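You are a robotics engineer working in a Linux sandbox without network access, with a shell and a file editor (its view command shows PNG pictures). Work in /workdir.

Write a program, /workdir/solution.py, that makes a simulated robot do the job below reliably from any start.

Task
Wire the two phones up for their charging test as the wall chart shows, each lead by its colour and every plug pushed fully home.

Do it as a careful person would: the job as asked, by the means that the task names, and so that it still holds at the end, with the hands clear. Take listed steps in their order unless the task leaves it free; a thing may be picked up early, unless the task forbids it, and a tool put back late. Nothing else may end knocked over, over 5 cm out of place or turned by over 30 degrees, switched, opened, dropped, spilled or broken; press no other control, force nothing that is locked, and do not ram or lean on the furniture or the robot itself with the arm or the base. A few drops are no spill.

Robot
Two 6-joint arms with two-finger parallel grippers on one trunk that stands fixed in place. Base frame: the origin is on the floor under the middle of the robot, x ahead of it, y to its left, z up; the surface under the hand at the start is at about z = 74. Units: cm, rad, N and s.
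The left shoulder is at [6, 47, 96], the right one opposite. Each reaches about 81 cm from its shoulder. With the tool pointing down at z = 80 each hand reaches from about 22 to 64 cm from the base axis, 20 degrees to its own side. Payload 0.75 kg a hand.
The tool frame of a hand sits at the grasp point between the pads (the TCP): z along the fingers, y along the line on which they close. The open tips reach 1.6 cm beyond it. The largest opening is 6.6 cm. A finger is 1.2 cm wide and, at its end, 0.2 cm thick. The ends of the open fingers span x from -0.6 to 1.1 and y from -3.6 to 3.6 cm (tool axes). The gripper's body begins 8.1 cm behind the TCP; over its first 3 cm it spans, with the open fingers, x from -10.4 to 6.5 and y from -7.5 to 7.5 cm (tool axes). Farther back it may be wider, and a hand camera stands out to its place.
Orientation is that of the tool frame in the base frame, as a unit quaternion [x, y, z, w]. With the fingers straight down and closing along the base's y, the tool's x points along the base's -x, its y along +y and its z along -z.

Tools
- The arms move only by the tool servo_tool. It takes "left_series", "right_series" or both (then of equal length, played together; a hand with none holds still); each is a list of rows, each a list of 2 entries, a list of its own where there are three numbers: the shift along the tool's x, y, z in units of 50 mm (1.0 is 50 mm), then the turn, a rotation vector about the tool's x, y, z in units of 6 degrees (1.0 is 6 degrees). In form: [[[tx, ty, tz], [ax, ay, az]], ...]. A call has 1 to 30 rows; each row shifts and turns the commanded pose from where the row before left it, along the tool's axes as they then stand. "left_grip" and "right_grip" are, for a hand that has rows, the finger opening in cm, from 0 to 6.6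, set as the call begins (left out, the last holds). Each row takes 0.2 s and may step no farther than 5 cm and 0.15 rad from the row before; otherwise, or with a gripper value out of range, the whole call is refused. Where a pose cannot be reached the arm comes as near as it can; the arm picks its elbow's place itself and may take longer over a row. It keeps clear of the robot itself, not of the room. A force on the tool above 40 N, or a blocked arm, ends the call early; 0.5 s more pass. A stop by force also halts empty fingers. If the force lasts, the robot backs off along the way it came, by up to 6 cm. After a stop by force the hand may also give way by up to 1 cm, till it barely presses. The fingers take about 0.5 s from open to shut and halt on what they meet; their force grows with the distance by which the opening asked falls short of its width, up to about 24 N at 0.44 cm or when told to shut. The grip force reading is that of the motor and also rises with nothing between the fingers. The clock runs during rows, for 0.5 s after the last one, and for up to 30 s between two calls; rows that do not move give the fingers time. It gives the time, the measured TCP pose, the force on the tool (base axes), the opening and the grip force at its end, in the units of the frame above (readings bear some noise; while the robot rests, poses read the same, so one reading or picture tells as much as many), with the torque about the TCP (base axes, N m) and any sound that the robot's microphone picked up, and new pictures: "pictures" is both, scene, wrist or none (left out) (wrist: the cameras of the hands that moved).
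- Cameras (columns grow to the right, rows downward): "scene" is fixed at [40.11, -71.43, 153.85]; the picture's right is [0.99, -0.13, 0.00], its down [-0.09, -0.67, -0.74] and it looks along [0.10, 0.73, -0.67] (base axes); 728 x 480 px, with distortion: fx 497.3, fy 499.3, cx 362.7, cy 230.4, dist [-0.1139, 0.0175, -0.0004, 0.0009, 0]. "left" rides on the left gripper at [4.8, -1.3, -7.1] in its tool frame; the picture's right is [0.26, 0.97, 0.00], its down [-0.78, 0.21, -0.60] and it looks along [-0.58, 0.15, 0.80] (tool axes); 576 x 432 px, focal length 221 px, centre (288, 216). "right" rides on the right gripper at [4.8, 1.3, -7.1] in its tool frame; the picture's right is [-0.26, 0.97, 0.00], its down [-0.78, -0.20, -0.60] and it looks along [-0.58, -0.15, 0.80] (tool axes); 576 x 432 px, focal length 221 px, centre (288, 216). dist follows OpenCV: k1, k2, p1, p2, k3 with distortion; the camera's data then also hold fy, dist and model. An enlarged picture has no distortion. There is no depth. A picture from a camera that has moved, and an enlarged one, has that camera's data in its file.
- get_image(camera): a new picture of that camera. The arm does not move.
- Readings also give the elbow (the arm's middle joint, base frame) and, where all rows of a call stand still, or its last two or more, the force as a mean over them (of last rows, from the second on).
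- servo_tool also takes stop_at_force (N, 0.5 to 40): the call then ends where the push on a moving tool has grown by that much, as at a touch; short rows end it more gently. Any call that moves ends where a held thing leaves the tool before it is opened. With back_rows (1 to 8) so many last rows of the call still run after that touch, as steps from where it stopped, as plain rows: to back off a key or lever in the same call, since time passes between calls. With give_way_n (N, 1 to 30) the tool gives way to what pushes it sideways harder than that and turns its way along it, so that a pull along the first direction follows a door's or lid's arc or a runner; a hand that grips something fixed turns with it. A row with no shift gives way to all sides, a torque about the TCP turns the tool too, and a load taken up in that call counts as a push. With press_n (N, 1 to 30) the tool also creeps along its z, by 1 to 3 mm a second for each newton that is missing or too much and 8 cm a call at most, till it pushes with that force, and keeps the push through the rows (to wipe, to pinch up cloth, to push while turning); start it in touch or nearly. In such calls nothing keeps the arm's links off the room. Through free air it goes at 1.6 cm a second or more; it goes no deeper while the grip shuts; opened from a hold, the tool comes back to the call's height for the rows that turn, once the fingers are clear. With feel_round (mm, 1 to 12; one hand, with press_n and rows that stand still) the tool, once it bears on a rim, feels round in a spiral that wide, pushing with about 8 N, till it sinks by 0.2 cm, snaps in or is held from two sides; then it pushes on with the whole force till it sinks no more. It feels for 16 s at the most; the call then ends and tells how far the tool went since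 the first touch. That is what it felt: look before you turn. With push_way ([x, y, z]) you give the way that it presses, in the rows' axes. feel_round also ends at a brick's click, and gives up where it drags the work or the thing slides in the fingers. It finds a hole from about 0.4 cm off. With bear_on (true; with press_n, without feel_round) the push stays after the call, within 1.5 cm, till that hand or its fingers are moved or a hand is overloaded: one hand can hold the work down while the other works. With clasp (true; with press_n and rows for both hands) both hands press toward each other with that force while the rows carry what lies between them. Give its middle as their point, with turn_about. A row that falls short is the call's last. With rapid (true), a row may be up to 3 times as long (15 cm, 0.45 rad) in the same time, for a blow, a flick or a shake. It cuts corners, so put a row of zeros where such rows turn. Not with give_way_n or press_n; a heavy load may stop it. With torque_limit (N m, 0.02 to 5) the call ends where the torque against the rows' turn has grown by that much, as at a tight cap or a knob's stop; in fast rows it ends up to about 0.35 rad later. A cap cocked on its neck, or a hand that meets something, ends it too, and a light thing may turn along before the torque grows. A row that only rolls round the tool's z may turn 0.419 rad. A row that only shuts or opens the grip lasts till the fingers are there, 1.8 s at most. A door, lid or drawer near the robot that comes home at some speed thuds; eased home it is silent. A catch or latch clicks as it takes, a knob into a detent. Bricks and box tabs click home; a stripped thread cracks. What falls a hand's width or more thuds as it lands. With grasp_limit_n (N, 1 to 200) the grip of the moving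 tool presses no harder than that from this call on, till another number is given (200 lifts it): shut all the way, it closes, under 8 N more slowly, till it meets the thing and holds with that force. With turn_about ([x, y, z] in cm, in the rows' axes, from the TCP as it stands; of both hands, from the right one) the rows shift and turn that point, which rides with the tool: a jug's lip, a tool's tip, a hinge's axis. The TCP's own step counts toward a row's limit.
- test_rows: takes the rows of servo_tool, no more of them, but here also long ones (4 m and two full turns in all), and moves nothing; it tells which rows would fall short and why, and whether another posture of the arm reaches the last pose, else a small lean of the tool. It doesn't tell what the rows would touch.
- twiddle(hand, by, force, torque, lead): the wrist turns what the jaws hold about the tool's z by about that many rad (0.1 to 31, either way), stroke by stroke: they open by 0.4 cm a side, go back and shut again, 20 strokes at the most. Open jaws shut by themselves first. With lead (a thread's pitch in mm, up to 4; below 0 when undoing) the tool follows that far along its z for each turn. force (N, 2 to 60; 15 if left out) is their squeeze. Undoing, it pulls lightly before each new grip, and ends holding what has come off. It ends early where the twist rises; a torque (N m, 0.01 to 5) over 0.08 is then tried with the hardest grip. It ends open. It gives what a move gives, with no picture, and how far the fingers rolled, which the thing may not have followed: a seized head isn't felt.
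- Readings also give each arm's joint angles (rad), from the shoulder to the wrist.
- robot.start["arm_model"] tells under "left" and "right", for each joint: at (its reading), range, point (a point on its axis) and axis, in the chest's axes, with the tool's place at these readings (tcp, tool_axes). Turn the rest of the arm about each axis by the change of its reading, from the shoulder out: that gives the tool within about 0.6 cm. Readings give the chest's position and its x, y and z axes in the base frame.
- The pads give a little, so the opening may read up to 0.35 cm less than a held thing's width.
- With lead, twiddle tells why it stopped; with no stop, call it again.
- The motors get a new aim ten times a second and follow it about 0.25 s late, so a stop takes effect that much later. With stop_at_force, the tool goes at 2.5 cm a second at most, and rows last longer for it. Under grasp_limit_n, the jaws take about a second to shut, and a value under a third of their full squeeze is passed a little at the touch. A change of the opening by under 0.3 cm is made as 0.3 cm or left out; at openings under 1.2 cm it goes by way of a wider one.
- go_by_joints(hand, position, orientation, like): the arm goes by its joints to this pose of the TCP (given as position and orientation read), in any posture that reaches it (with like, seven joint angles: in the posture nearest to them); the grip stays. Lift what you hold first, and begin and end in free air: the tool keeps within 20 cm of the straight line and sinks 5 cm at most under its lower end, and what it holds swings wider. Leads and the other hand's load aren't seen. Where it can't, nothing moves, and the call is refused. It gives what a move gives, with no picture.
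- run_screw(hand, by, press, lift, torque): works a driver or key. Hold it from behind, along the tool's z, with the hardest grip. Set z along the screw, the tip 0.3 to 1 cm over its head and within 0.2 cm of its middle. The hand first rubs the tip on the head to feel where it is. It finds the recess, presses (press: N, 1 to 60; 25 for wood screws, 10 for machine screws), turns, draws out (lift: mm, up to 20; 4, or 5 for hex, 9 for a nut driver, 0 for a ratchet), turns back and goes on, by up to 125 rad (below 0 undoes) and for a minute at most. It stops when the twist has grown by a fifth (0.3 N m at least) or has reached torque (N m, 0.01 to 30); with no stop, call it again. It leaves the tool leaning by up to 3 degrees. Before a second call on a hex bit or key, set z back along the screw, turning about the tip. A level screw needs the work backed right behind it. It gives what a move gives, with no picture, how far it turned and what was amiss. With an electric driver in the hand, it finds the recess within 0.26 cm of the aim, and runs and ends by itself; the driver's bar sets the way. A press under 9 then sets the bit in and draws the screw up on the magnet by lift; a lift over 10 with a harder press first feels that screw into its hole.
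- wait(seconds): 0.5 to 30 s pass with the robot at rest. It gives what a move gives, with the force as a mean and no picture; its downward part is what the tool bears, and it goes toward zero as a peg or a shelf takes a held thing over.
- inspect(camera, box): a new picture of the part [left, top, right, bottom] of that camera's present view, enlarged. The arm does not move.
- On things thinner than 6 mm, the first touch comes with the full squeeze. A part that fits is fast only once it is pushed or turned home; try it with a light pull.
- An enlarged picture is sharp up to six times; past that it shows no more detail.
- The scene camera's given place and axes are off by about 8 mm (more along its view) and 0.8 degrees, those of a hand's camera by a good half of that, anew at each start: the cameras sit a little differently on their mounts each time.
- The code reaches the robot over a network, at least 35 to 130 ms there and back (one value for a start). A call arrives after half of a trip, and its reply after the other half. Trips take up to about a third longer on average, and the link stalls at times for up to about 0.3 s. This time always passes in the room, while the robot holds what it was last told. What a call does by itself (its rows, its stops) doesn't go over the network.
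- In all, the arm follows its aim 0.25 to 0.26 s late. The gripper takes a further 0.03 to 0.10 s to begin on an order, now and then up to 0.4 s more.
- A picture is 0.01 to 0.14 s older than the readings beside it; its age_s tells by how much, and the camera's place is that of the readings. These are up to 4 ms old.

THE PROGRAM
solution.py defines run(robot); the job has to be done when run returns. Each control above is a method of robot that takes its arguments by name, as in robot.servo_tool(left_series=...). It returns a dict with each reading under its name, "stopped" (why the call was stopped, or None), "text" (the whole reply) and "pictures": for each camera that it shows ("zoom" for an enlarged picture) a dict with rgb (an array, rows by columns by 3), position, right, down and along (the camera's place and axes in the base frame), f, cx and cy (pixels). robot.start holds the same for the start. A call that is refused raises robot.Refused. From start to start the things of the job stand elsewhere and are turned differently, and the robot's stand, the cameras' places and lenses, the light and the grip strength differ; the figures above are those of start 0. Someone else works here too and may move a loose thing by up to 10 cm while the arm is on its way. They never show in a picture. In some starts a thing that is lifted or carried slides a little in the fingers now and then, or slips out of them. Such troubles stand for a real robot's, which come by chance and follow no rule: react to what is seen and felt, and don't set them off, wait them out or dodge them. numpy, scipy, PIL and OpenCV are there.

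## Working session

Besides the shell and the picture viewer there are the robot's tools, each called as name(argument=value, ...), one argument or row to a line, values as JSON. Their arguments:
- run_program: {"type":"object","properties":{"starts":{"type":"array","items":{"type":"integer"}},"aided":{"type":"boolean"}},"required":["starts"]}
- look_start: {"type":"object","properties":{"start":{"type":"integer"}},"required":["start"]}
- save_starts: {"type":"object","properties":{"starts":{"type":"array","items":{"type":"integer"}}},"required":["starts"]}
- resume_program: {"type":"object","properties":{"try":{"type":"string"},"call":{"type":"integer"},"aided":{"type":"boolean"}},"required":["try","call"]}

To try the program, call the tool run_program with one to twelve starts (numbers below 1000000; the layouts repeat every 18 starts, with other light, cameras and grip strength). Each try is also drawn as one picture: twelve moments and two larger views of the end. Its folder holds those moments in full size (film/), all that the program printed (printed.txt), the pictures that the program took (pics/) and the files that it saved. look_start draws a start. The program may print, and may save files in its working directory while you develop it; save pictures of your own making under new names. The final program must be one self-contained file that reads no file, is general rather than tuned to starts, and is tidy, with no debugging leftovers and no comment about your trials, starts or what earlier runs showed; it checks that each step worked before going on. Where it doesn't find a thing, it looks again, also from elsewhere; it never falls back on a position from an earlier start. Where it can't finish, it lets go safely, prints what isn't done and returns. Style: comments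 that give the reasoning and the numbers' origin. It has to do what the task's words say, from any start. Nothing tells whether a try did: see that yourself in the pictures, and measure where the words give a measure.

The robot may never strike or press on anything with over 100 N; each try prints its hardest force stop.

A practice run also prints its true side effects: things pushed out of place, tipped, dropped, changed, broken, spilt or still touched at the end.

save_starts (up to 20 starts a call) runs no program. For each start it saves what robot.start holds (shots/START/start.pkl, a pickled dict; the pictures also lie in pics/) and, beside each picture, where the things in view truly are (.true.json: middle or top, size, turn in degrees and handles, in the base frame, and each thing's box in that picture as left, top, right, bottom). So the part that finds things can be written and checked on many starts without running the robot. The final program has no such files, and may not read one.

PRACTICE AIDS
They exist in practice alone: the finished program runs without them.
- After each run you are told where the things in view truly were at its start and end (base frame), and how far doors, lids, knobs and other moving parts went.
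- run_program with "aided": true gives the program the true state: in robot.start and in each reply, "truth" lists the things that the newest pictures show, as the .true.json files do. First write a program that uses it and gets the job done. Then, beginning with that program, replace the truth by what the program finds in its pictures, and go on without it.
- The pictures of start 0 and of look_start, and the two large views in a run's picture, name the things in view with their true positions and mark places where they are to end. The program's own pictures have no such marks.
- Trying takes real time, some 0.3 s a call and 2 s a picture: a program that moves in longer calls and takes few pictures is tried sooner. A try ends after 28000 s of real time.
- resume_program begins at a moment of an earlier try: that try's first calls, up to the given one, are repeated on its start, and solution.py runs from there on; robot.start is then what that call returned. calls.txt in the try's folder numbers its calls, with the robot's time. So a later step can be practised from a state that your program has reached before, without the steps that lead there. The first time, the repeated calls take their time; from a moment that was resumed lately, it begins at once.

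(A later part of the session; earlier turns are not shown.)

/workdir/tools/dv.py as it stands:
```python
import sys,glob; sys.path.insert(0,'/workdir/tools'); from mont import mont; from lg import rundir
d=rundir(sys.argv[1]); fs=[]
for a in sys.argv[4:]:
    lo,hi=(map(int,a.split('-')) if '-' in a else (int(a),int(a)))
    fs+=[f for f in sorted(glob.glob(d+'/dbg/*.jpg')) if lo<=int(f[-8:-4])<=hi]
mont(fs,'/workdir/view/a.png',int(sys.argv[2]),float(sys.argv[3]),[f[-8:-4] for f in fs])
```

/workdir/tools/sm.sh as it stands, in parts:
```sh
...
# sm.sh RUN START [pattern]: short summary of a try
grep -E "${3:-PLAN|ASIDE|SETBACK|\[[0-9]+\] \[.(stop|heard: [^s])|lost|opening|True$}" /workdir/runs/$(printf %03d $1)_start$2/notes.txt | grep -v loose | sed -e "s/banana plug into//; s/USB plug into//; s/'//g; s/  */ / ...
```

```bash
cd /workdir && awk '$1>=469 && $1<=507' runs/034_start205/notes.txt | grep -v spot| cut -c1-200 | sed -e "s/banana plug into//; s/USB plug into//; s/'//g; s/  */ /g"; awk '$1>=479 && $1<=520' runs/034_start1003/notes.txt | grep -v spot | cut -c1-200 | sed -e "s/banana plug into//; s/USB plug into//; s/'//g; s/  */ /g"; python3 tools/dv.py 34.205 4 0.6 469-494; cp view/a.png view/b.png; python3 tools/dv.py 34.1003 4 0.6 479-505
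```

```text
469 R loose white small USB [ 40.47 -35.94 75.05] [ -1.7 2.3 -94.7] [0.67, 0.3] 64 True True
469 R OPTIONS [(white, holder, 2)]
469 R ASIDE white small holder white phone [ 40.47 -35.94 74.41] [ -0. -0. -94.8] [ 40. -40. 74.41] [ 0. 0. -1.9] 82 True
471 R plug [ 40.57 -36.16 74.42] [ -0.6 0.3 -94.5] off [ 0.1 -0.22 0.01] 0.71 70
473 R plug [ 40.44 -36.46 74.1 ] [ -3.2 1.2 -94.7] off [-0.12 -0.3 -0.32] 0.58 58
473 R take [-0.2 0.22 2.63] [-0.2 0.21 2.61] [ 0.3 0.9 -0.3] [1.21 0.23 1.5 ]
475 R plug [ 41.17 -35.96 74.69] [ -1.3 -2.6 -90.1] off [0.61 0.2 0.27] 0.91 87
475 R take [ 0.18 -0.55 -0.3 ] [ 0.18 -0.68 -0.35] [-1.3 2.1 -4.4] [ 0.49 -0.36 2.73]
477 R plug [ 40.65 -36.65 74.03] [ -2.9 -2.9 -88.3] off [-0.52 -0.69 -0.66] 0.56 53
477 R take [-0.11 0.1 0.1 ] [-0.11 0.1 0.11] [ 0.2 -0. -0. ] [ 0.99 -0.25 2.12]
479 R plug [ 40.62 -36.76 73.95] [ -4.1 -3.1 -88.1] off [-0.56 -0.8 -0.73] 0.56 53
479 R take [ 0.04 -0.07 -0.04] [ 0.04 -0.07 -0.05] [-0.2 0.4 -0. ] [0.85 0.01 1.91]
480 R opening 0.78
482 L SETBACK white small holder white phone the fingers have missed the plug
492 R loose white small USB [ 41.66 -35.89 74.96] [ -1.5 2.6 -89.6] [0.79, 0.29] 76 True False
492 R OPTIONS [(white, holder, 0)]
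492 R PLAN white small holder white phone 0.0 None 0 0 0.91
492 R DRAW white small holder white phone [ 41.66 -35.89 74.41] [ 0. 0. -89.7] [-4.8 0. 1.36] [ 0. 146. 0.]
494 R plug [ 41.8 -36.7 74.28] [ -2.1 -0. -90. ] off [ 0.14 -0.81 -0.12] 0.45 41
494 L SETBACK white small holder white phone the plug is not where it was
504 R loose white small USB [ 41.64 -35.85 75.07] [ -1.5 2. -89.7] [0.77, 0.29] 74 True False
504 R OPTIONS [(white, holder, 0)]
504 R PLAN white small holder white phone 0.0 None 0 0 0.92
504 R DRAW white small holder white phone [ 41.64 -35.85 74.41] [ 0. 0. -89.7] [-4.8 0. 1.36] [ 0. 146. 0.]
506 R plug [ 41.81 -36.5 74.24] [ -1. 0.6 -89.6] off [ 0.18 -0.65 -0.16] 0.47 43
506 L SETBACK white small holder white phone the plug is not where it was
479 R loose white small USB [ 41.51 -29.09 75.11] [ 6.4 -0.4 -63.4] [0.74, 0.35] 69 True True
479 R OPTIONS [(white, holder, 2)]
479 R ASIDE white small holder white phone [ 41.51 -29.09 74.41] [ 0. 0. -63.4] [ 40. -33. 74.41] [ 0. 0. -0.4] 48 True
481 R plug [ 41.3 -29.21 74.89] [ 3.9 2. -63.3] off [-0.21 -0.12 0.49] 0.59 52
483 R plug [ 41.31 -29.32 74.79] [ 4.4 0.5 -63.1] off [ 0. -0.11 -0.1 ] 0.66 57
483 R take [0.11 0.01 2.52] [0.11 0. 2.51] [-0.2 0.2 -0.5] [-2.23 -3.1 1.98]
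485 R plug [ 41.33 -29.51 74.82] [ 2.3 -1. -64. ] off [ 0.03 -0.3 -0.07] 0.52 42
485 R take [ 0.11 0.15 -0.1 ] [ 0.11 0.15 -0.1 ] [ 0.1 -0.1 0.1] [-2.09 -3.1 2.85]
487 R plug [ 41.6 -29.42 74.85] [ 2. -2.1 -61.5] off [ 0.3 -0.22 -0.04] 0.52 43
487 R take [-0.14 -0.08 0.1 ] [-0.14 -0.08 0.1 ] [-0. -0. -0.1] [-2.31 -3.06 2.92]
489 R plug [ 41.93 -29.46 74.86] [ 2. -2.2 -60.1] off [ 0.63 -0.25 -0.04] 0.51 42
489 R take [0. 0.26 0.11] [0. 0.27 0.1 ] [0.5 0.2 0.2] [-1.52 -2.39 2.4 ]
491 R plug [ 42.12 -29.29 74.91] [ 1.8 -1.6 -58.5] off [ 0.82 -0.09 0.01] 0.46 31
491 L SETBACK white small holder white phone the plug is not where it was
501 R loose white small USB [ 42.47 -29.01 75.08] [ 4.4 -0.2 -57.8] [0.68, 0.28] 63 True False
501 R OPTIONS [(white, holder, 0)]
501 R PLAN white small holder white phone 0.3 right 40 0 0.97
503 R plug [ 42.33 -29.21 74.95] [ 0.5 -0.2 -57.3] off [-0.14 -0.2 0.54] 0.63 55
505 R plug [ 42.43 -29.49 74.78] [ 1.4 -1. -57.3] off [ 0.1 -0.28 -0.16] 0.38 31
505 L SETBACK white small holder white phone the plug is not where it was
515 R loose white small USB [ 42.48 -28.96 75.17] [ 4.5 -0.4 -57.9] [0.74, 0.25] 70 True False
515 R OPTIONS [(white, holder, 0)]
515 R PLAN white small holder white phone 0.34 right 40 0 0.97
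517 R plug [ 42.39 -29.37 74.81] [ 2.2 0.4 -57.7] off [-0.09 -0.41 0.4 ] 0.65 55
519 R plug [ 42.33 -29.39 74.7 ] [ 3. -1.2 -57.5] off [-0.06 -0.02 -0.11] 0.39 33
519 L SETBACK white small holder white phone the plug is not where it was
```

View /workdir/view/b.png

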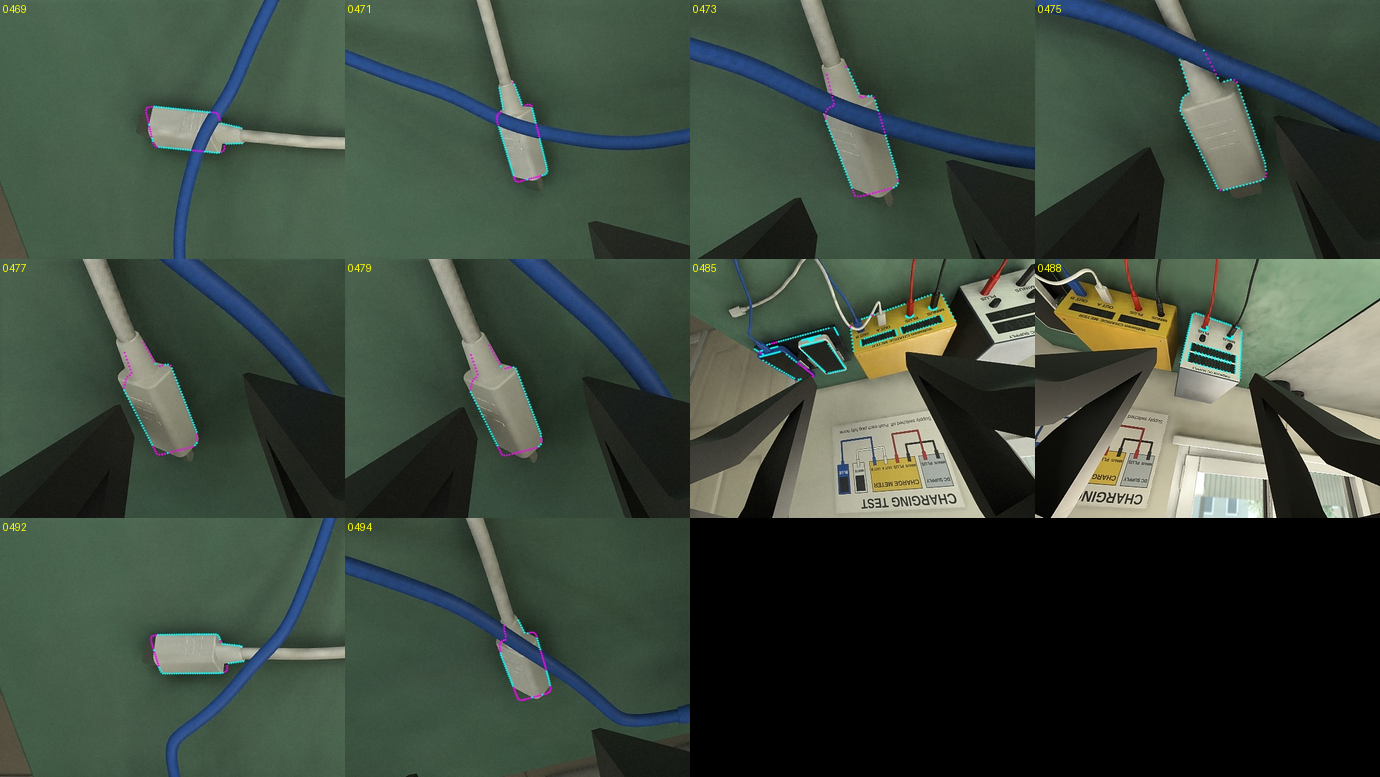

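View /workdir/view/a.png

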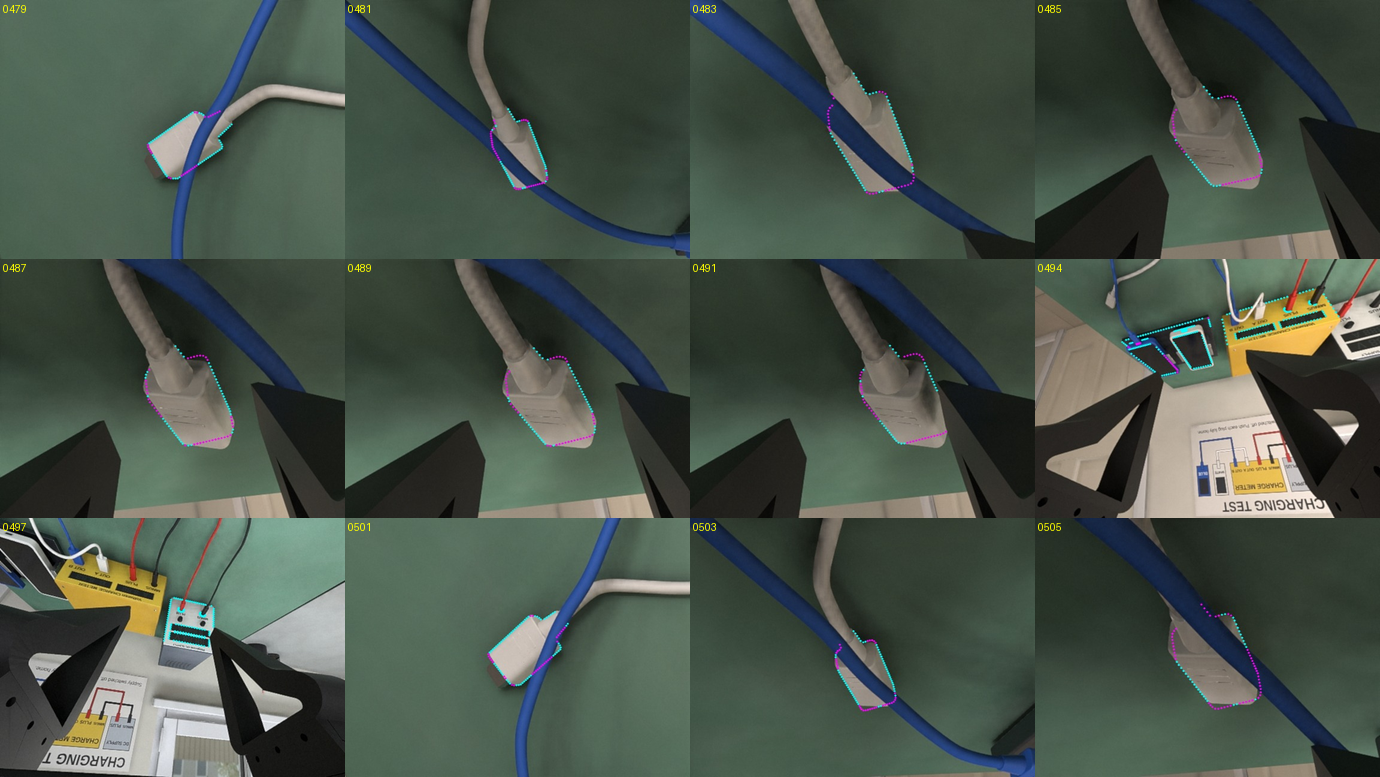

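```bash
cd /workdir && awk '$1>=530 && $1<=720' runs/034_start318/notes.txt | grep -E 'SEATED white wide|take|opening|SETB|push' | cut -c1-200 | sed -e "s/banana plug into//; s/USB plug into//; s/'//g; s/  */ /g"; python3 tools/seat.py 34.318; awk '($1>=125 && $1<=170) || /\[139\]/' runs/034_start112/notes.txt | grep -v -E 'spot|loose (red|blue|white)' | cut -c1-200 | sed -e "s/banana plug into//; s/USB plug into//; s/'//g; s/  */ /g"; python3 tools/seat.py 34.112; python3 tools/dv.py 34.318 4 0.6 545-556; cp view/a.png view/b.png; python3 tools/lg.py 34.112 3 0.75 126-138 166
```

```text
546 R SEATED white wide meter OUT A [-0.18 0.06 0.08] [ 1.4 -0.2 0.5] 0.99 89 (0.97, 109)
550 R SEATED white wide meter OUT A [-0.21 0.06 0.11] [ 1.8 -0.4 0.5] 0.98 91 (0.98, 110)
553 R take [-1.64 0.18 1.45] [-1.64 0.19 1.45] [-1. -0.1 0. ] [-3.44 -3.14 2.2 ]
555 R take [-0.23 0.17 -0.02] [-0.23 0.18 -0.01] [ 0.2 -0.2 0.4] [-5.41 -3.73 2.9 ]
556 R opening 1.68
558 L SETBACK white wide meter OUT A a cord is caught in the fingers
610 R SEATED white wide meter OUT A [-0.19 0.01 0.08] [ 1.4 -6.5 5.1] 1.0 91 (0.98, 110)
614 R SEATED white wide meter OUT A [-0.2 0.02 0.11] [ 1.7 -6.6 5.2] 1.0 94 (0.98, 108)
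617 R take [-1.7 -0.01 1.5 ] [-1.71 0.01 1.51] [-0.9 -0.3 0.3] [-3.08 -3.6 2.14]
619 R take [-0.15 0.26 -0.1 ] [-0.15 0.26 -0.11] [0.1 0.3 0. ] [-4.45 -3.32 2.77]
620 R opening 1.65
622 L SETBACK white wide meter OUT A a cord is caught in the fingers
648 R SEATED white wide meter OUT A [-0.18 0.02 0.08] [ 1.6 -6.9 4.4] 1.0 92 (0.98, 109)
652 R SEATED white wide meter OUT A [-0.19 0.02 0.11] [ 1.8 -6.6 4.3] 1.0 95 (0.98, 111)
655 R take [-1.56 0.06 1.44] [-1.56 0.07 1.44] [-0.9 -0.2 0.1] [-3.15 -3.01 1.92]
657 R take [-0.2 0.15 -0.01] [-0.19 0.16 -0.03] [0.3 0.3 0.2] [-4.13 -3.09 2.27]
658 R opening 1.75
660 L SETBACK white wide meter OUT A a cord is caught in the fingers
712 R SEATED white wide meter OUT A [-0.14 0.03 0.08] [ 1.4 -6.2 3.3] 1.0 91 (0.99, 109)
== 34.318
red meter (113,-0.05,0,0) (625,0.05,0,0)
heard  (100,snap) (148,snap) (249,snap) (298,snap) (349,snap) (435,snap) (476,snap) (523,snap)
black supply (155,-0.03,0,0)
red supply (256,0.03,1,1)
black meter (311,0.01,0,0)
blue holder (358,-0.02,-1,-1) (422,-0.01,-1,1) (453,-0.02,-1,3) (497,-0.01,-1,1)
white meter (445,0.05,1,0) (499,-0.06,4,-11) (507,-0.15,-3,-2) (510,-0.15,2,-3) (512,-0.16,4,-3) (516,-0.16,6,-3) (533,-0.15,0,-2) (555,-0.06,8,4) (561,-0.06,4,4)
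white holder (475,-0.26,1,1) (483,-0.05,1,1)
blue meter (533,-0.02,0,-2) (561,-0.01,-1,0)
130 L loose black banana [37.4 15.49 73.98] [ -5. 2.6 -47.5] [0.84] 86 False False
134 L OPTIONS [(red, meter, 6), (red, supply, 2), (black, meter, 0)]
134 L PLAN black meter MINUS 0.57 left 76 0 0.8
136 L plug [37.59 15.45 74.08] [ 4.5 -5.1 -47.6] off [ 0.2 -0.04 -0.47] 0.91 90
138 L plug [37.6 15.67 74.54] [ 6.6 -8.7 -46.9] off [0. 0.22 0.46] 0.58 56
138 L take [0.47 0.39 2.6 ] [0.47 0.4 2.62] [-0.1 -0.4 0.2] [-0.62 0.06 1.72]
 [139] [stopped in row 9 (left hand): the force on the tool passed its limit at 48 N (the readings are from after the ]
139 L SETBACK black meter MINUS the arm was held up on its way to the plug
149 L loose black banana [37.37 15.4 73.64] [ -4.4 2.5 -47.7] [0.92] 93 False False
153 L OPTIONS [(red, meter, 8), (red, supply, 2), (black, meter, 0)]
157 R loose black banana [37.4 15.91 74.25] [ 2.8 0.3 -46.4] [0.98] 94 False False
163 R OPTIONS [(blue, meter, 1), (blue, holder, 3), (white, meter, 3), (white, holder, 6)]
163 L PLAN black meter MINUS 0.57 left 76 0 0.8
166 L plug [37.35 15.47 74.35] [ -0.3 0.3 -46.9] off [-0.02 0.07 -0.2 ] 0.42 41
166 L SETBACK black meter MINUS the plug is not where it was
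== 34.112
black supply (129,0.0,0,0)
heard  (122,snap) (253,snap) (332,snap) (390,snap) (458,snap) (522,snap) (565,snap) (610,snap)
red supply (252,-0.23,0,0) (260,-0.04,0,0)
red meter (344,0.04,0,0) (379,-0.06,0,0) (389,0.04,0,0)
blue meter (401,-0.09,0,0)
blue holder (457,-0.21,-1,-4) (465,-0.01,-1,-1)
white meter (533,-0.06,0,0)
white holder (562,-0.25,0,-4) (573,0.05,-1,-1)
black meter (609,-0.14,0,0) (621,0.06,0,0)
```

View /workdir/view/b.png

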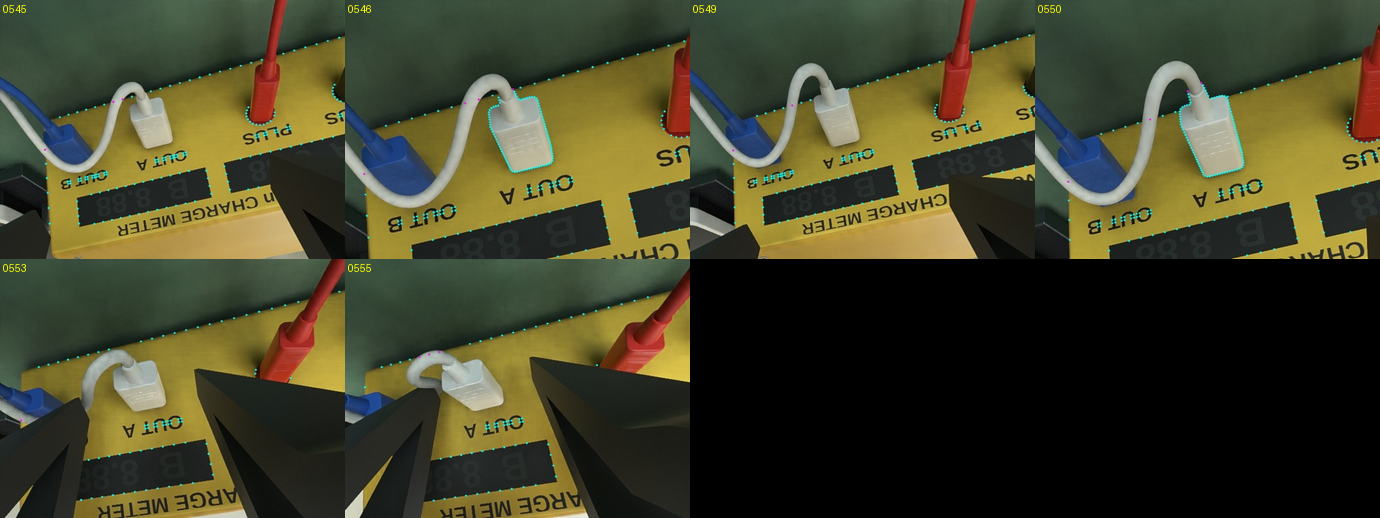

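View /workdir/view/a.png

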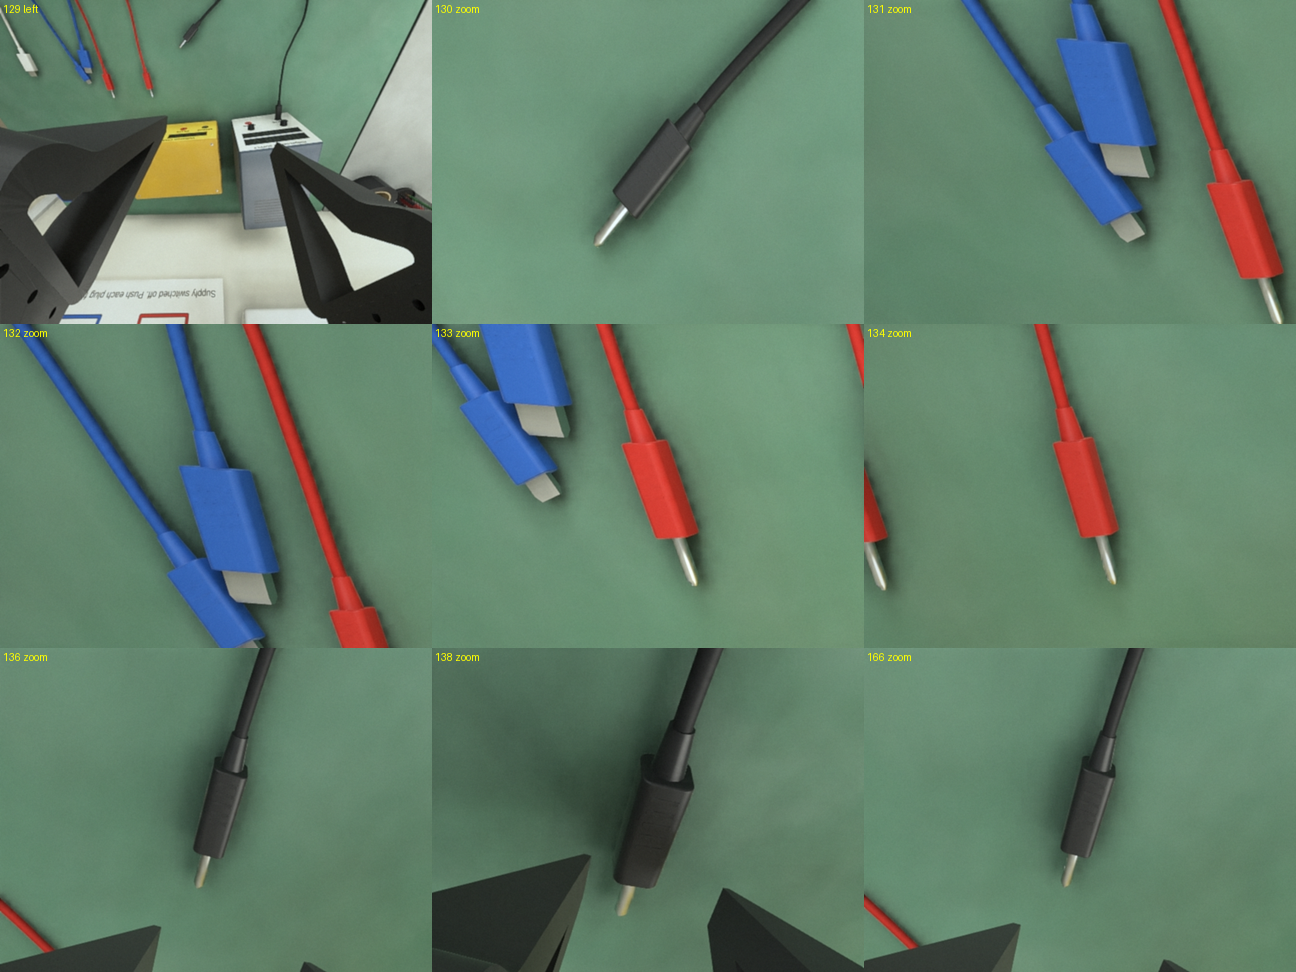

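```bash
cd /workdir && wc -l src/*.py && cat src/55_overview.py
```

```text
    90 src/10_geom.py
   245 src/20_view.py
   188 src/30_shapes.py
   146 src/35_finding.py
   130 src/38_bench.py
   285 src/40_arm.py
   538 src/50_hand.py
   157 src/55_overview.py
   316 src/60_job.py
  2095 total


# ---------------------------------------------------------------------------
# The bench from above: which plug should go in next, and where one can wait.
# ---------------------------------------------------------------------------


def bow(first, second):
    """Points along a lead whose plugs are at these poses. The cord is stiff and takes a smooth bow."""
    tails = [carry(plug, (-3.5, 0, 0)) for plug in (first, second)]
    out = 0.6 * np.sqrt(max(CORD_LENGTH ** 2 - np.sum((tails[0] - tails[1]) ** 2), 100))
    t = np.linspace(0, 1, 40)[:, None]
    return ((1 - t) ** 3 * tails[0] + 3 * t * (1 - t) ** 2 * (tails[0] - out * first[:3, 0])
            + 3 * t ** 2 * (1 - t) * (tails[1] - out * second[:3, 0]) + t ** 3 * tails[1])


def waist(plug):
    """Where the fingers take a plug."""
    return carry(plug, (-1.6, 0, 0))


class Overview:
    """The loose plugs as a hand sees them from above.

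    The cord of a plug that is in hangs over the bench, and a finger that
    presses it down levers that plug loose. So no plug should be left to lie
    where another one's cord will hang. And a lead of the left wing must not
    get linked with one of the right: they are too short for that.
    """

    def __init__(self, hand, ends, x, y):
        self.hand, self.ends = hand, ends
        self.plan = Plan(hand.look_down(x, y))
        self.plugs = {}  # poses by end
        self.crowded = {}  # by end: is another cord in the fingers' way?
        for colour in sorted({end.colour for end in ends if not end.home}):
            loose = sorted((end for end in ends if end.colour == colour and not end.home),
                           key=lambda end: end.socket()[1, 3])
            found = self.loose_plugs(loose[0], y)
            for rank, end in enumerate(loose):
                fitting = sorted((plug for plug in found if plug[0] is end.shape), key=lambda plug: plug[1][1, 3])
                if fitting:
                    # Of two banana plugs the left one goes to the left socket, so the lead isn't twisted.
                    _, self.plugs[end], self.crowded[end] = (
                        fitting[rank] if len(fitting) == len(loose) == 2
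                        else min(fitting, key=lambda plug: abs(plug[1][1, 3] - end.socket()[1, 3])))

    def loose_plugs(self, end, y):
        """The plugs of this end's colour near y, each checked in an enlarged picture: (shape, pose, crowded)."""
        solids = [(box_solid((-4.5, -1.6, -1.5), (0, 1.6, 1.5)), other.socket()) for other in self.ends if other.home]
        for device in self.hand.devices:
            depth, half, height = DEVICE_SIZES[device.name]
            solids.append((box_solid((-0.8, -half - 0.8, 0), (depth + 0.8, half + 0.8, height + 0.5)), device.pose))
        found = []
        for middle in self.plan.plugs(end.colour, solids)[:4]:
            if abs(middle[1, 3] - y) < 30 and len(found) < 2 - end.partner.home:
                view, fits = self.hand.look_at(carry(middle, spots((-3, 3), (-3, 3), 0))), {}
                for rival in {end.shape: end, end.partner.shape: end.partner}.values():
                    # From afar a plug's nose can be taken for its tail.
                    guesses = [middle @ turn("z", degrees) @ shift(x=rival.shape.length / 2) for degrees in (0, 180)]
                    starts = (slide_outline(view, rival.outline, turned(guess, 6, 2), 0.8, 0.08, (-1, 0, 1))
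                              for guess in guesses)
                    fits[rival.shape] = best_fit(view, rival.outline, starts, spread(0.7, (3, 3, 8)), 0.3)
                shape, fit = max(fits.items(), key=lambda item: item[1].share)
                keep(fit); note(self.hand, "loose", end.colour, shape.name, six(fit.pose), [round(f.share, 2) for f in fits.values()], fit.count, crowded(view, shape, fit.pose), overlaid(view, shape, fit.pose))  #dev
                if fit.share > 0.55 and fit.count > 45:
                    lying = upright(*fit.pose[:2, 3], TABLE + shape.height / 2, heading(fit.pose))
                    found.append((shape, lying, crowded(view, shape, fit.pose)))
        return found

    def course(self, end):
        """Points under this end's cord, once the plug is in."""
        far = self.plugs.get(end.partner, end.partner.socket())
        return np.vstack([carry(end.socket(), spots(-np.arange(13.0), 0, 0)), bow(end.socket(), far)])

    def beyond(self, end, y):
        """The loose plugs of the other wing that this end would be past, or abreast of, at y."""
        return [other for other, plug in self.plugs.items()
                if other.wing != end.wing and end.wing * (y - plug[1, 3]) < 1]

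    def tangle(self):
        """Two ends, of the left and of the right wing, whose plugs lie past each other; or None."""
        return next(((end, other) for end, plug in self.plugs.items() for other in self.beyond(end, plug[1, 3])
                     if end.wing > 0 and end.moves + other.moves < 2), None)

    def upper(self, first, second):
        """Of two ends whose leads cross, the one that is on top: it can be lifted back across the other.

        The lead beneath shows as two pieces that touch the other's colour.
        """
        x, y, _ = (self.plugs[first] + self.plugs[second])[:3, 3] / 2
        self.hand.look_down(26, y)
        colours = colour_maps(self.hand.look_at(spots((x - 22, x - 3), (y - 8, y + 8), TABLE)))
        masks, pieces = [(colours[end.colour] > 0.5).astype(np.uint8) for end in (first, second)], []
        for own, other in (masks, masks[::-1]):
            _, labels, sizes, _ = cv2.connectedComponentsWithStats(own)
            touching = np.unique(labels[own * cv2.dilate(other, np.ones((11, 11))) > 0])
            pieces.append(np.sum(sizes[touching, cv2.CC_STAT_AREA] > 60))
        note(self.hand, "UPPER", first, second, pieces)  #dev
        return first if pieces[0] < pieces[1] else second

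    def covered_by(self, end):
        """The other leads' plugs that this end's cord would hang over or shut in, unless moved twice already."""
        shut_in = self.beyond(end, end.socket()[1, 3])
        return [other for other, plug in self.plugs.items() if other.colour != end.colour and other.moves < 2
                and (other in shut_in or nearest(waist(plug), self.course(end)) < 3.0)]

    def shuts_in(self, end):
        """Would this end close its bow round a loose plug whose socket is outside it, or leave no other choice?

        Carried out of the bow, that plug would drag it along and pull one of its ends out.
        """
        return any(end.spans(plug) and not end.spans(other.socket())
                   and (end.partner.home or other.partner.home and other.spans(end.socket()))
                   for other, plug in self.plugs.items() if other.colour != end.colour)

    def side(self, end):
        """1 if this end goes to the left of its partner, else -1."""
        return 1 if end.socket()[1, 3] > end.partner.socket()[1, 3] else -1

    def hemmed_in(self, end):
        """Should this plug first be taken away from another cord? After two moves only a caught cord counts."""
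        return end.snagged or self.crowded[end] and end.moves < 2

    def hindrance(self, end):
        """0 if this end can go in now. Worst of all is to carry it across its own lead."""
        crossing = (end.partner in self.plugs
                    and self.side(end) * (end.socket()[1, 3] - self.plugs[end.partner][1, 3]) < 5)
        return 6 * crossing + 3.5 * self.shuts_in(end) + 2 * self.hemmed_in(end) + len(self.covered_by(end))

    def spots_for(self, end, pull, shunned=()):
        """Poses at which this end's plug can wait, the best first.

        They are bare all round, off the cords of the `shunned` ends, on its own wing and near
        to where it lies; `pull` (0 to 1) says how far nearness to its socket counts instead.
        """
        plug, socket = self.plugs[end], end.socket()
        places = spots(np.arange(34, 50.0), np.arange(-42, 43.0), plug[2, 3])
        waists = places - (1.6, 0, 0)
        worth = np.min([self.plan.room(waists) - 1.2] + [self.plan.room(waists + (x, 0, 0)) for x in (-2.5, 3)], axis=0)
        worth = 2 * np.minimum(worth, 1.8)
        for device in self.hand.devices:
            # Close to a front the cords hang high, and a plug that is let go may creep forward by 3 cm.
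            half = DEVICE_SIZES[device.name][1]
            worth += 0.6 * np.minimum(nearest(places, carry(device.pose, spots(0, np.arange(-half, half), 0))), 9)
        for other in self.ends:
            limits = [self.plugs[other][1, 3]] if other in self.plugs else []
            if other.colour != end.colour and (other.home or other in shunned):
                worth += np.minimum(nearest(waists, self.course(other)), 4.5)
                limits.append(other.socket()[1, 3])
            for y in limits if other.wing != end.wing else ():
                worth += 2 * np.clip(end.wing * (places[:, 1] - y), -3, 3)
        if end.partner in self.plugs:
            worth += np.clip(self.side(end) * (places[:, 1] - self.plugs[end.partner][1, 3]), -4, 4)
        worth -= (1 - 0.7 * pull) * np.linalg.norm(places - plug[:3, 3], axis=1) / 6
        worth -= pull * np.abs(places[:, 1] - socket[1, 3]) / 12
        return [upright(*places[index], heading(socket)) for index in np.argsort(-worth)[:300:3]]
```

```bash
cd /workdir && cat src/60_job.py
```

```text
# ---------------------------------------------------------------------------
# The job.
# ---------------------------------------------------------------------------


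def wall_chart(supply, meter, holder):
    """The leads' ends in pairs, each with its socket."""
    ends = [End("red", BANANA, meter, "PLUS"), End("red", BANANA, supply, "PLUS"),
            End("black", BANANA, supply, "MINUS"), End("black", BANANA, meter, "MINUS"),
            End("blue", WIDE, meter, "OUT B"), End("blue", SMALL, holder, "blue phone"),
            End("white", WIDE, meter, "OUT A"), End("white", SMALL, holder, "white phone")]
    for index, end in enumerate(ends):
        end.partner = ends[index ^ 1]
    return ends


def fit_offsets(hands, devices, sightings):
    """Set the joints' offsets and the devices' poses so that the sightings agree. Gives how far each still misses.

    The joints read up to 6 degrees wrong, which puts the hand up to 4 cm off.
    But the devices stand still and level on the table, whichever hand sees
    them from wherever. A sighting is (hand, device, told pose, joint readings,
    device's pose in the tool's frame), and should be good to 0.2 cm and 0.7 degrees.
    """
    def misses(values):
        for hand, offsets in zip(hands, values[:12].reshape(2, 6)):
            hand.set_offsets(offsets)
        for device, (x, y, degrees) in zip(devices, values[12:].reshape(-1, 3)):
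            device.pose = upright(x, y, TABLE, degrees)
        return np.array([twist(inverse(device.pose @ middle) @ told @ hand.chain.slant(angles) @ seen @ middle)
                         for hand, device, told, angles, seen in sightings]) / spread(0.2, 0.7)

    middle = shift(z=4)
    first = np.r_[np.zeros(12), np.ravel([(*device.pose[:2, 3], heading(device.pose)) for device in devices])]
    best = least_squares(lambda values: np.r_[values[:12] / np.radians(3), misses(values).ravel()], first,
                         loss="soft_l1", x_scale="jac").x
    return np.abs(misses(best)).max(1)


# The hand's (pitch, yaw, roll) in degrees for sighting the meter and its own device, spread over those of the work.
METER_SIGHTS = ((48, -20, 0), (72, 0, 0), (58, 15, -25), (60, -25, 30))
OWN_SIGHTS = ((46, 0, 0), (64, -20, 20))
MOST_SETBACKS = 6


class Job:
    def __init__(self, robot):
        self.devices = supply, self.meter, holder = [Device(name) for name in ("supply", "meter", "holder")]
        self.ends = wall_chart(*self.devices)
        self.hands = left, right = [Hand(robot, side, self.devices) for side in ("left", "right")]
        left.twin, right.twin = right, left
        # Each hand watches over the leads between the meter and the device on its own side.
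        self.own = {left: supply, right: holder}
        self.watcher = right  # the hand on whose side the work goes on
        self.calibrated = False
        self.end = None  # the end in hand

    def use(self, hand):
        """Only one arm moves about over the bench at a time."""
        hand.twin.park()
        hand.parked = False
        return hand

    def waiting(self):
        return [end for end in self.ends if not end.home and end.setbacks < MOST_SETBACKS]

    # -- Finding --------------------------------------------------------------

    def calibrate(self):
        """Find the devices and the arms' offsets, and once more if the sightings do not agree."""
        for _ in range(2):
            sightings = []
            for hand in self.hands:
                self.use(hand).survey([self.meter, self.own[hand]])
                for device, sights in ((self.meter, METER_SIGHTS), (self.own[hand], OWN_SIGHTS)):
                    seen = [hand.sight(device, *angles) for angles in sights if device.sure]
                    sightings += [(hand, device, *sighting) for sighting in seen if sighting]
            self.survey()
            note_sightings(self, sightings)  #dev
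            if all(sum(sighting[0] is hand for sighting in sightings) >= 3 for hand in self.hands):
                misses = fit_offsets(self.hands, self.devices, sightings)
                note(None, "CALIBRATED", misses, *(np.degrees(hand.chain.offsets) for hand in self.hands), *(six(d.pose) for d in self.devices))  #dev
                self.calibrated = np.percentile(misses, 80) < 3.5
                if self.calibrated:
                    return
        raise Setback("the devices cannot be made out well enough")

    def survey(self):
        """Find the devices that are in doubt. What the nearer hand cannot find, the other looks for."""
        for anything in (False, True):
            for hand in (self.watcher, self.watcher.twin):
                missing = [device for device in self.devices
                           if not device.sure and (anything or device in (self.meter, self.own[hand]))]
                if missing:
                    self.use(hand).survey(missing)
        for device in self.devices:
            if device.pose is None:
                raise Setback(f"the {device.name} is not to be seen")
            device.level()
            device.sure = True

    # -- Choosing -------------------------------------------------------------

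    def options(self, hand):
        """The waiting ends on this hand's side whose plugs it sees: (hindrance, end, overview)."""
        ends = [end for end in self.waiting() if self.own[hand] in (end.device, end.partner.device)]
        middle = (self.meter.pose[1, 3] + self.own[hand].pose[1, 3]) / 2
        for x, aside in ((39.5, 0), (46, 0), (32, 0), (42, -14), (42, 14)) if ends else ():
            overview = Overview(self.use(hand), self.ends, x, middle + aside * hand.sign)
            seen = [end for end in ends if end in overview.plugs]
            if seen:
                note(hand, "OPTIONS", [(e.colour, e.device.name, int(overview.hindrance(e))) for e in seen])  #dev
                return [(overview.hindrance(end) + 0.6 * end.setbacks, end, overview) for end in seen]
        for end in ends:
            end.setbacks += 2
            end.trouble = "the plug is not to be seen"
            # It may have stayed in the socket's mouth at the last try. The check at the end will show that.
            end.home = end.hand is not None and end.setbacks < MOST_SETBACKS
        return []

    def ways(self, hand, end):
        """The ways in which this hand can put this end in, with the other one's help at the meter.

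        Each is (merit, pitch, roll), the best first. Under 40 degrees of pitch
        the hand's camera would sweep the table.
        """
        ways, helper = [], hand.twin
        holds = helper.holds(self.meter) if end.device is self.meter else None
        for end.roll in (0, -15, 15, -30, 30) if end.shape.round else (0,):
            for pitch in range(40, 77, 6):
                merit = hand.putting_merit(end, pitch)
                if merit > 0 and holds:
                    hold_merit, _ = helper.best_hold(end, end.socket() @ end.grip(pitch), holds)
                    merit = np.sqrt(merit) * (0.1 + hold_merit)
                if merit > 0:
                    ways.append((merit, pitch, end.roll))
        end.roll = 0
        return sorted(ways, reverse=True)

    def best_way(self, end, ways, plug):
        """Of both hands' ways, the best for a plug that lies at `plug`: (merit, hand, pitch, roll)."""
        best = (0.0, None, 0, 0)
        for hand in self.hands:
            takings = {}
            for merit, pitch, roll in ways[hand]:
                if merit > best[0]:
                    if pitch not in takings:
                        takings[pitch] = np.sqrt(max(0.0, hand.taking_merit(plug @ end.grip(pitch))))
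                    if merit * takings[pitch] > best[0]:
                        best = (merit * takings[pitch], hand, pitch, roll)
        return best

    # -- Doing ----------------------------------------------------------------

    def seat(self, hand, end, push):
        """Run `push` on the held plug, with the other hand on the meter if it goes there, and let go."""
        end.hand, helper, hold = hand, hand.twin, None
        if end.device is self.meter:
            _, hold = helper.best_hold(end, end.socket() @ inverse(hand.held), helper.holds(self.meter))
        try:
            if hold is not None:
                helper.hold_down(hold)
            push(end)
            end.home = True
        finally:
            hand.relax()
            if not end.home:
                hand.draw_out(end)
            if hold is not None:
                helper.release()
        hand.let_go(end)

    def plug_in(self, hand, end, overview):
        plug = overview.plugs[end]
        try:
            plug = self.use(hand).grasp(end, plug, end.pitch)
            hand.lift()
            hand.check_grip(end)
            hand.bring(end)
            self.seat(hand, end, hand.put_in)
        finally:
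            if hand.held is not None:
                # A bare spot gives the next try a better start.
                hand.put_down(end, next((place for place in overview.spots_for(end, 0)
                                         if hand.taking_merit(place @ end.grip(end.pitch)) > 0.1), plug))

    def lay_aside(self, end, overview, places, will_do=lambda place: True):
        """Move a plug to the first of these places that will do, with whichever hand can."""
        self.end, plug = end, overview.plugs[end]
        end.moves += 1
        # Upright fingers have their whole ends at one height, which a high grip needs.
        high = overview.crowded[end] or end.snagged
        pitches = (82, 72, 90, 64, 56, 48, 40) if high else (64, 56, 76, 88, 48, 40)
        grips = [(hand, pitch) for hand in (overview.hand, overview.hand.twin) for pitch in pitches
                 if hand.taking_merit(plug @ end.grip(pitch)) > 0.05]
        for place in filter(will_do, places):
            for hand, pitch in grips:
                if hand.taking_merit(place @ end.grip(pitch)) > 0.1:
                    note(hand, "ASIDE", end, six(plug), six(place), pitch, high)  #dev
                    try:
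                        self.use(hand).grasp(end, plug, pitch, high)
                        hand.lift(3.0 if high else 0.0)
                    finally:
                        if hand.held is not None:
                            hand.put_down(end, place)
                    return
        if grips:
            raise Setback("there is no place to lay the plug aside")
        for grip in (shift(x=-behind) @ end.grip(pitch) for behind in (3, 5, 7) for pitch in (56, 72)):
            for hand in (overview.hand, overview.hand.twin):
                if hand.taking_merit(plug @ grip) > 0.05:
                    note(hand, "DRAW", end, six(plug), six(grip))  #dev
                    return self.use(hand).draw_back(end, plug, grip)
        raise Setback("the plug cannot be reached")

    def connect(self, end, overview):
        """Put this end's plug in, or else clear the way for that."""
        self.end, covered, tangle = end, overview.covered_by(end), overview.tangle()
        if tangle:
            upper = overview.upper(*tangle)
            return self.lay_aside(upper, overview, overview.spots_for(upper, 0))
        if overview.hemmed_in(end):
            return self.lay_aside(end, overview, overview.spots_for(end, 0))
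        if covered:
            return self.lay_aside(covered[0], overview, overview.spots_for(covered[0], 0, (end, end.partner)))
        ways = {hand: self.ways(hand, end) for hand in self.hands}
        ideal = max((way[0] for way in sum(ways.values(), [])), default=0)
        merit, hand, end.pitch, end.roll = self.best_way(end, ways, overview.plugs[end])
        note(overview.hand, "PLAN", end, merit, hand and hand.side, end.pitch, end.roll, ideal)  #dev
        # A way that is far worse than the ideal one is not worth the move that it saves.
        if merit > 0.4 * ideal / (1 + end.moves):
            return self.plug_in(hand, end, overview)
        if not ideal or end.moves > 4:
            raise Setback("the socket cannot be reached with the plug")
        end.roll = 0

        def will_do(place):
            # Let go, the plug swings away from its partner by up to 40 degrees as the lead straightens.
            swung = place @ turn("z", 35 * overview.side(end))
            return all(self.best_way(end, ways, plug)[0] > 0.5 * ideal for plug in (place, swung))
        return self.lay_aside(end, overview, overview.spots_for(end, 1), will_do)

    def step(self):
        """Do the least hindered end, staying on one side of the bench while that goes well."""
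        if not self.calibrated:
            self.calibrate()
        self.survey()
        options = []
        for hand in (self.watcher, self.watcher.twin):
            if not any(option[0] == 0 for option in options):
                options += self.options(hand)
        if options:
            _, end, overview = min(options, key=lambda option: option[0])
            self.watcher = overview.hand
            self.connect(end, overview)

    def check(self, end):
        """Look whether this plug is still home and square, and push it home again if it is not. True if it was."""
        self.survey()
        self.end, hand = end, self.use(end.hand)
        depths = []
        for seen in (hand.see_seated(end, nearer) for nearer in (0, 3)):
            if seen is not None:
                # The depth is seen to 0.1 cm, and a cord's pull leans a USB plug that is home by some degrees.
                if seen[0, 3] > -0.15 and seen[0, 0] > np.cos(np.radians(9)):
                    return True
                depths.append(seen[0, 3])
        end.trouble = "it has come loose"
        end.setbacks += 1
        if depths:
            hand.grasp_at_socket(end, np.mean(depths))
        end.home = False
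        try:
            if depths:
                self.seat(hand, end, hand.put_back_in)
        finally:
            if hand.held is not None:
                hand.put_down(end, end.device.pose @ shift(-8, end.place[1, 3], end.shape.height / 2))
        return False

    def attempt(self, action, *arguments):
        """Run one step. After a setback the devices are sought anew, as one of them may have been moved."""
        self.end = None
        try:
            return action(*arguments)
        except Setback as setback:
            note(self.hands[0], "SETBACK", self.end, setback)  #dev
            for end in [self.end] if self.end else self.waiting():
                end.setbacks += 1
                end.trouble = str(setback)
            for device in self.devices:
                device.sure = False
            return False

    def do(self):
        for _ in range(4):
            while self.waiting():
                self.attempt(self.step)
            seated = sorted((end for end in self.ends if end.home),
                            key=lambda end: (end.hand.parked, end.socket()[1, 3]))
            doubtful = [end for end in seated if not self.attempt(self.check, end)]
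            if not doubtful:
                break
        for hand in self.hands:
            self.attempt(hand.park)
        for end in self.ends:
            if not end.home or end in doubtful:
                print(f"Not done: {end}: {end.trouble}.")


def run(robot):
    robot = Log(robot)  #dev
    Job(robot).do()
    finish(robot)  #dev
```

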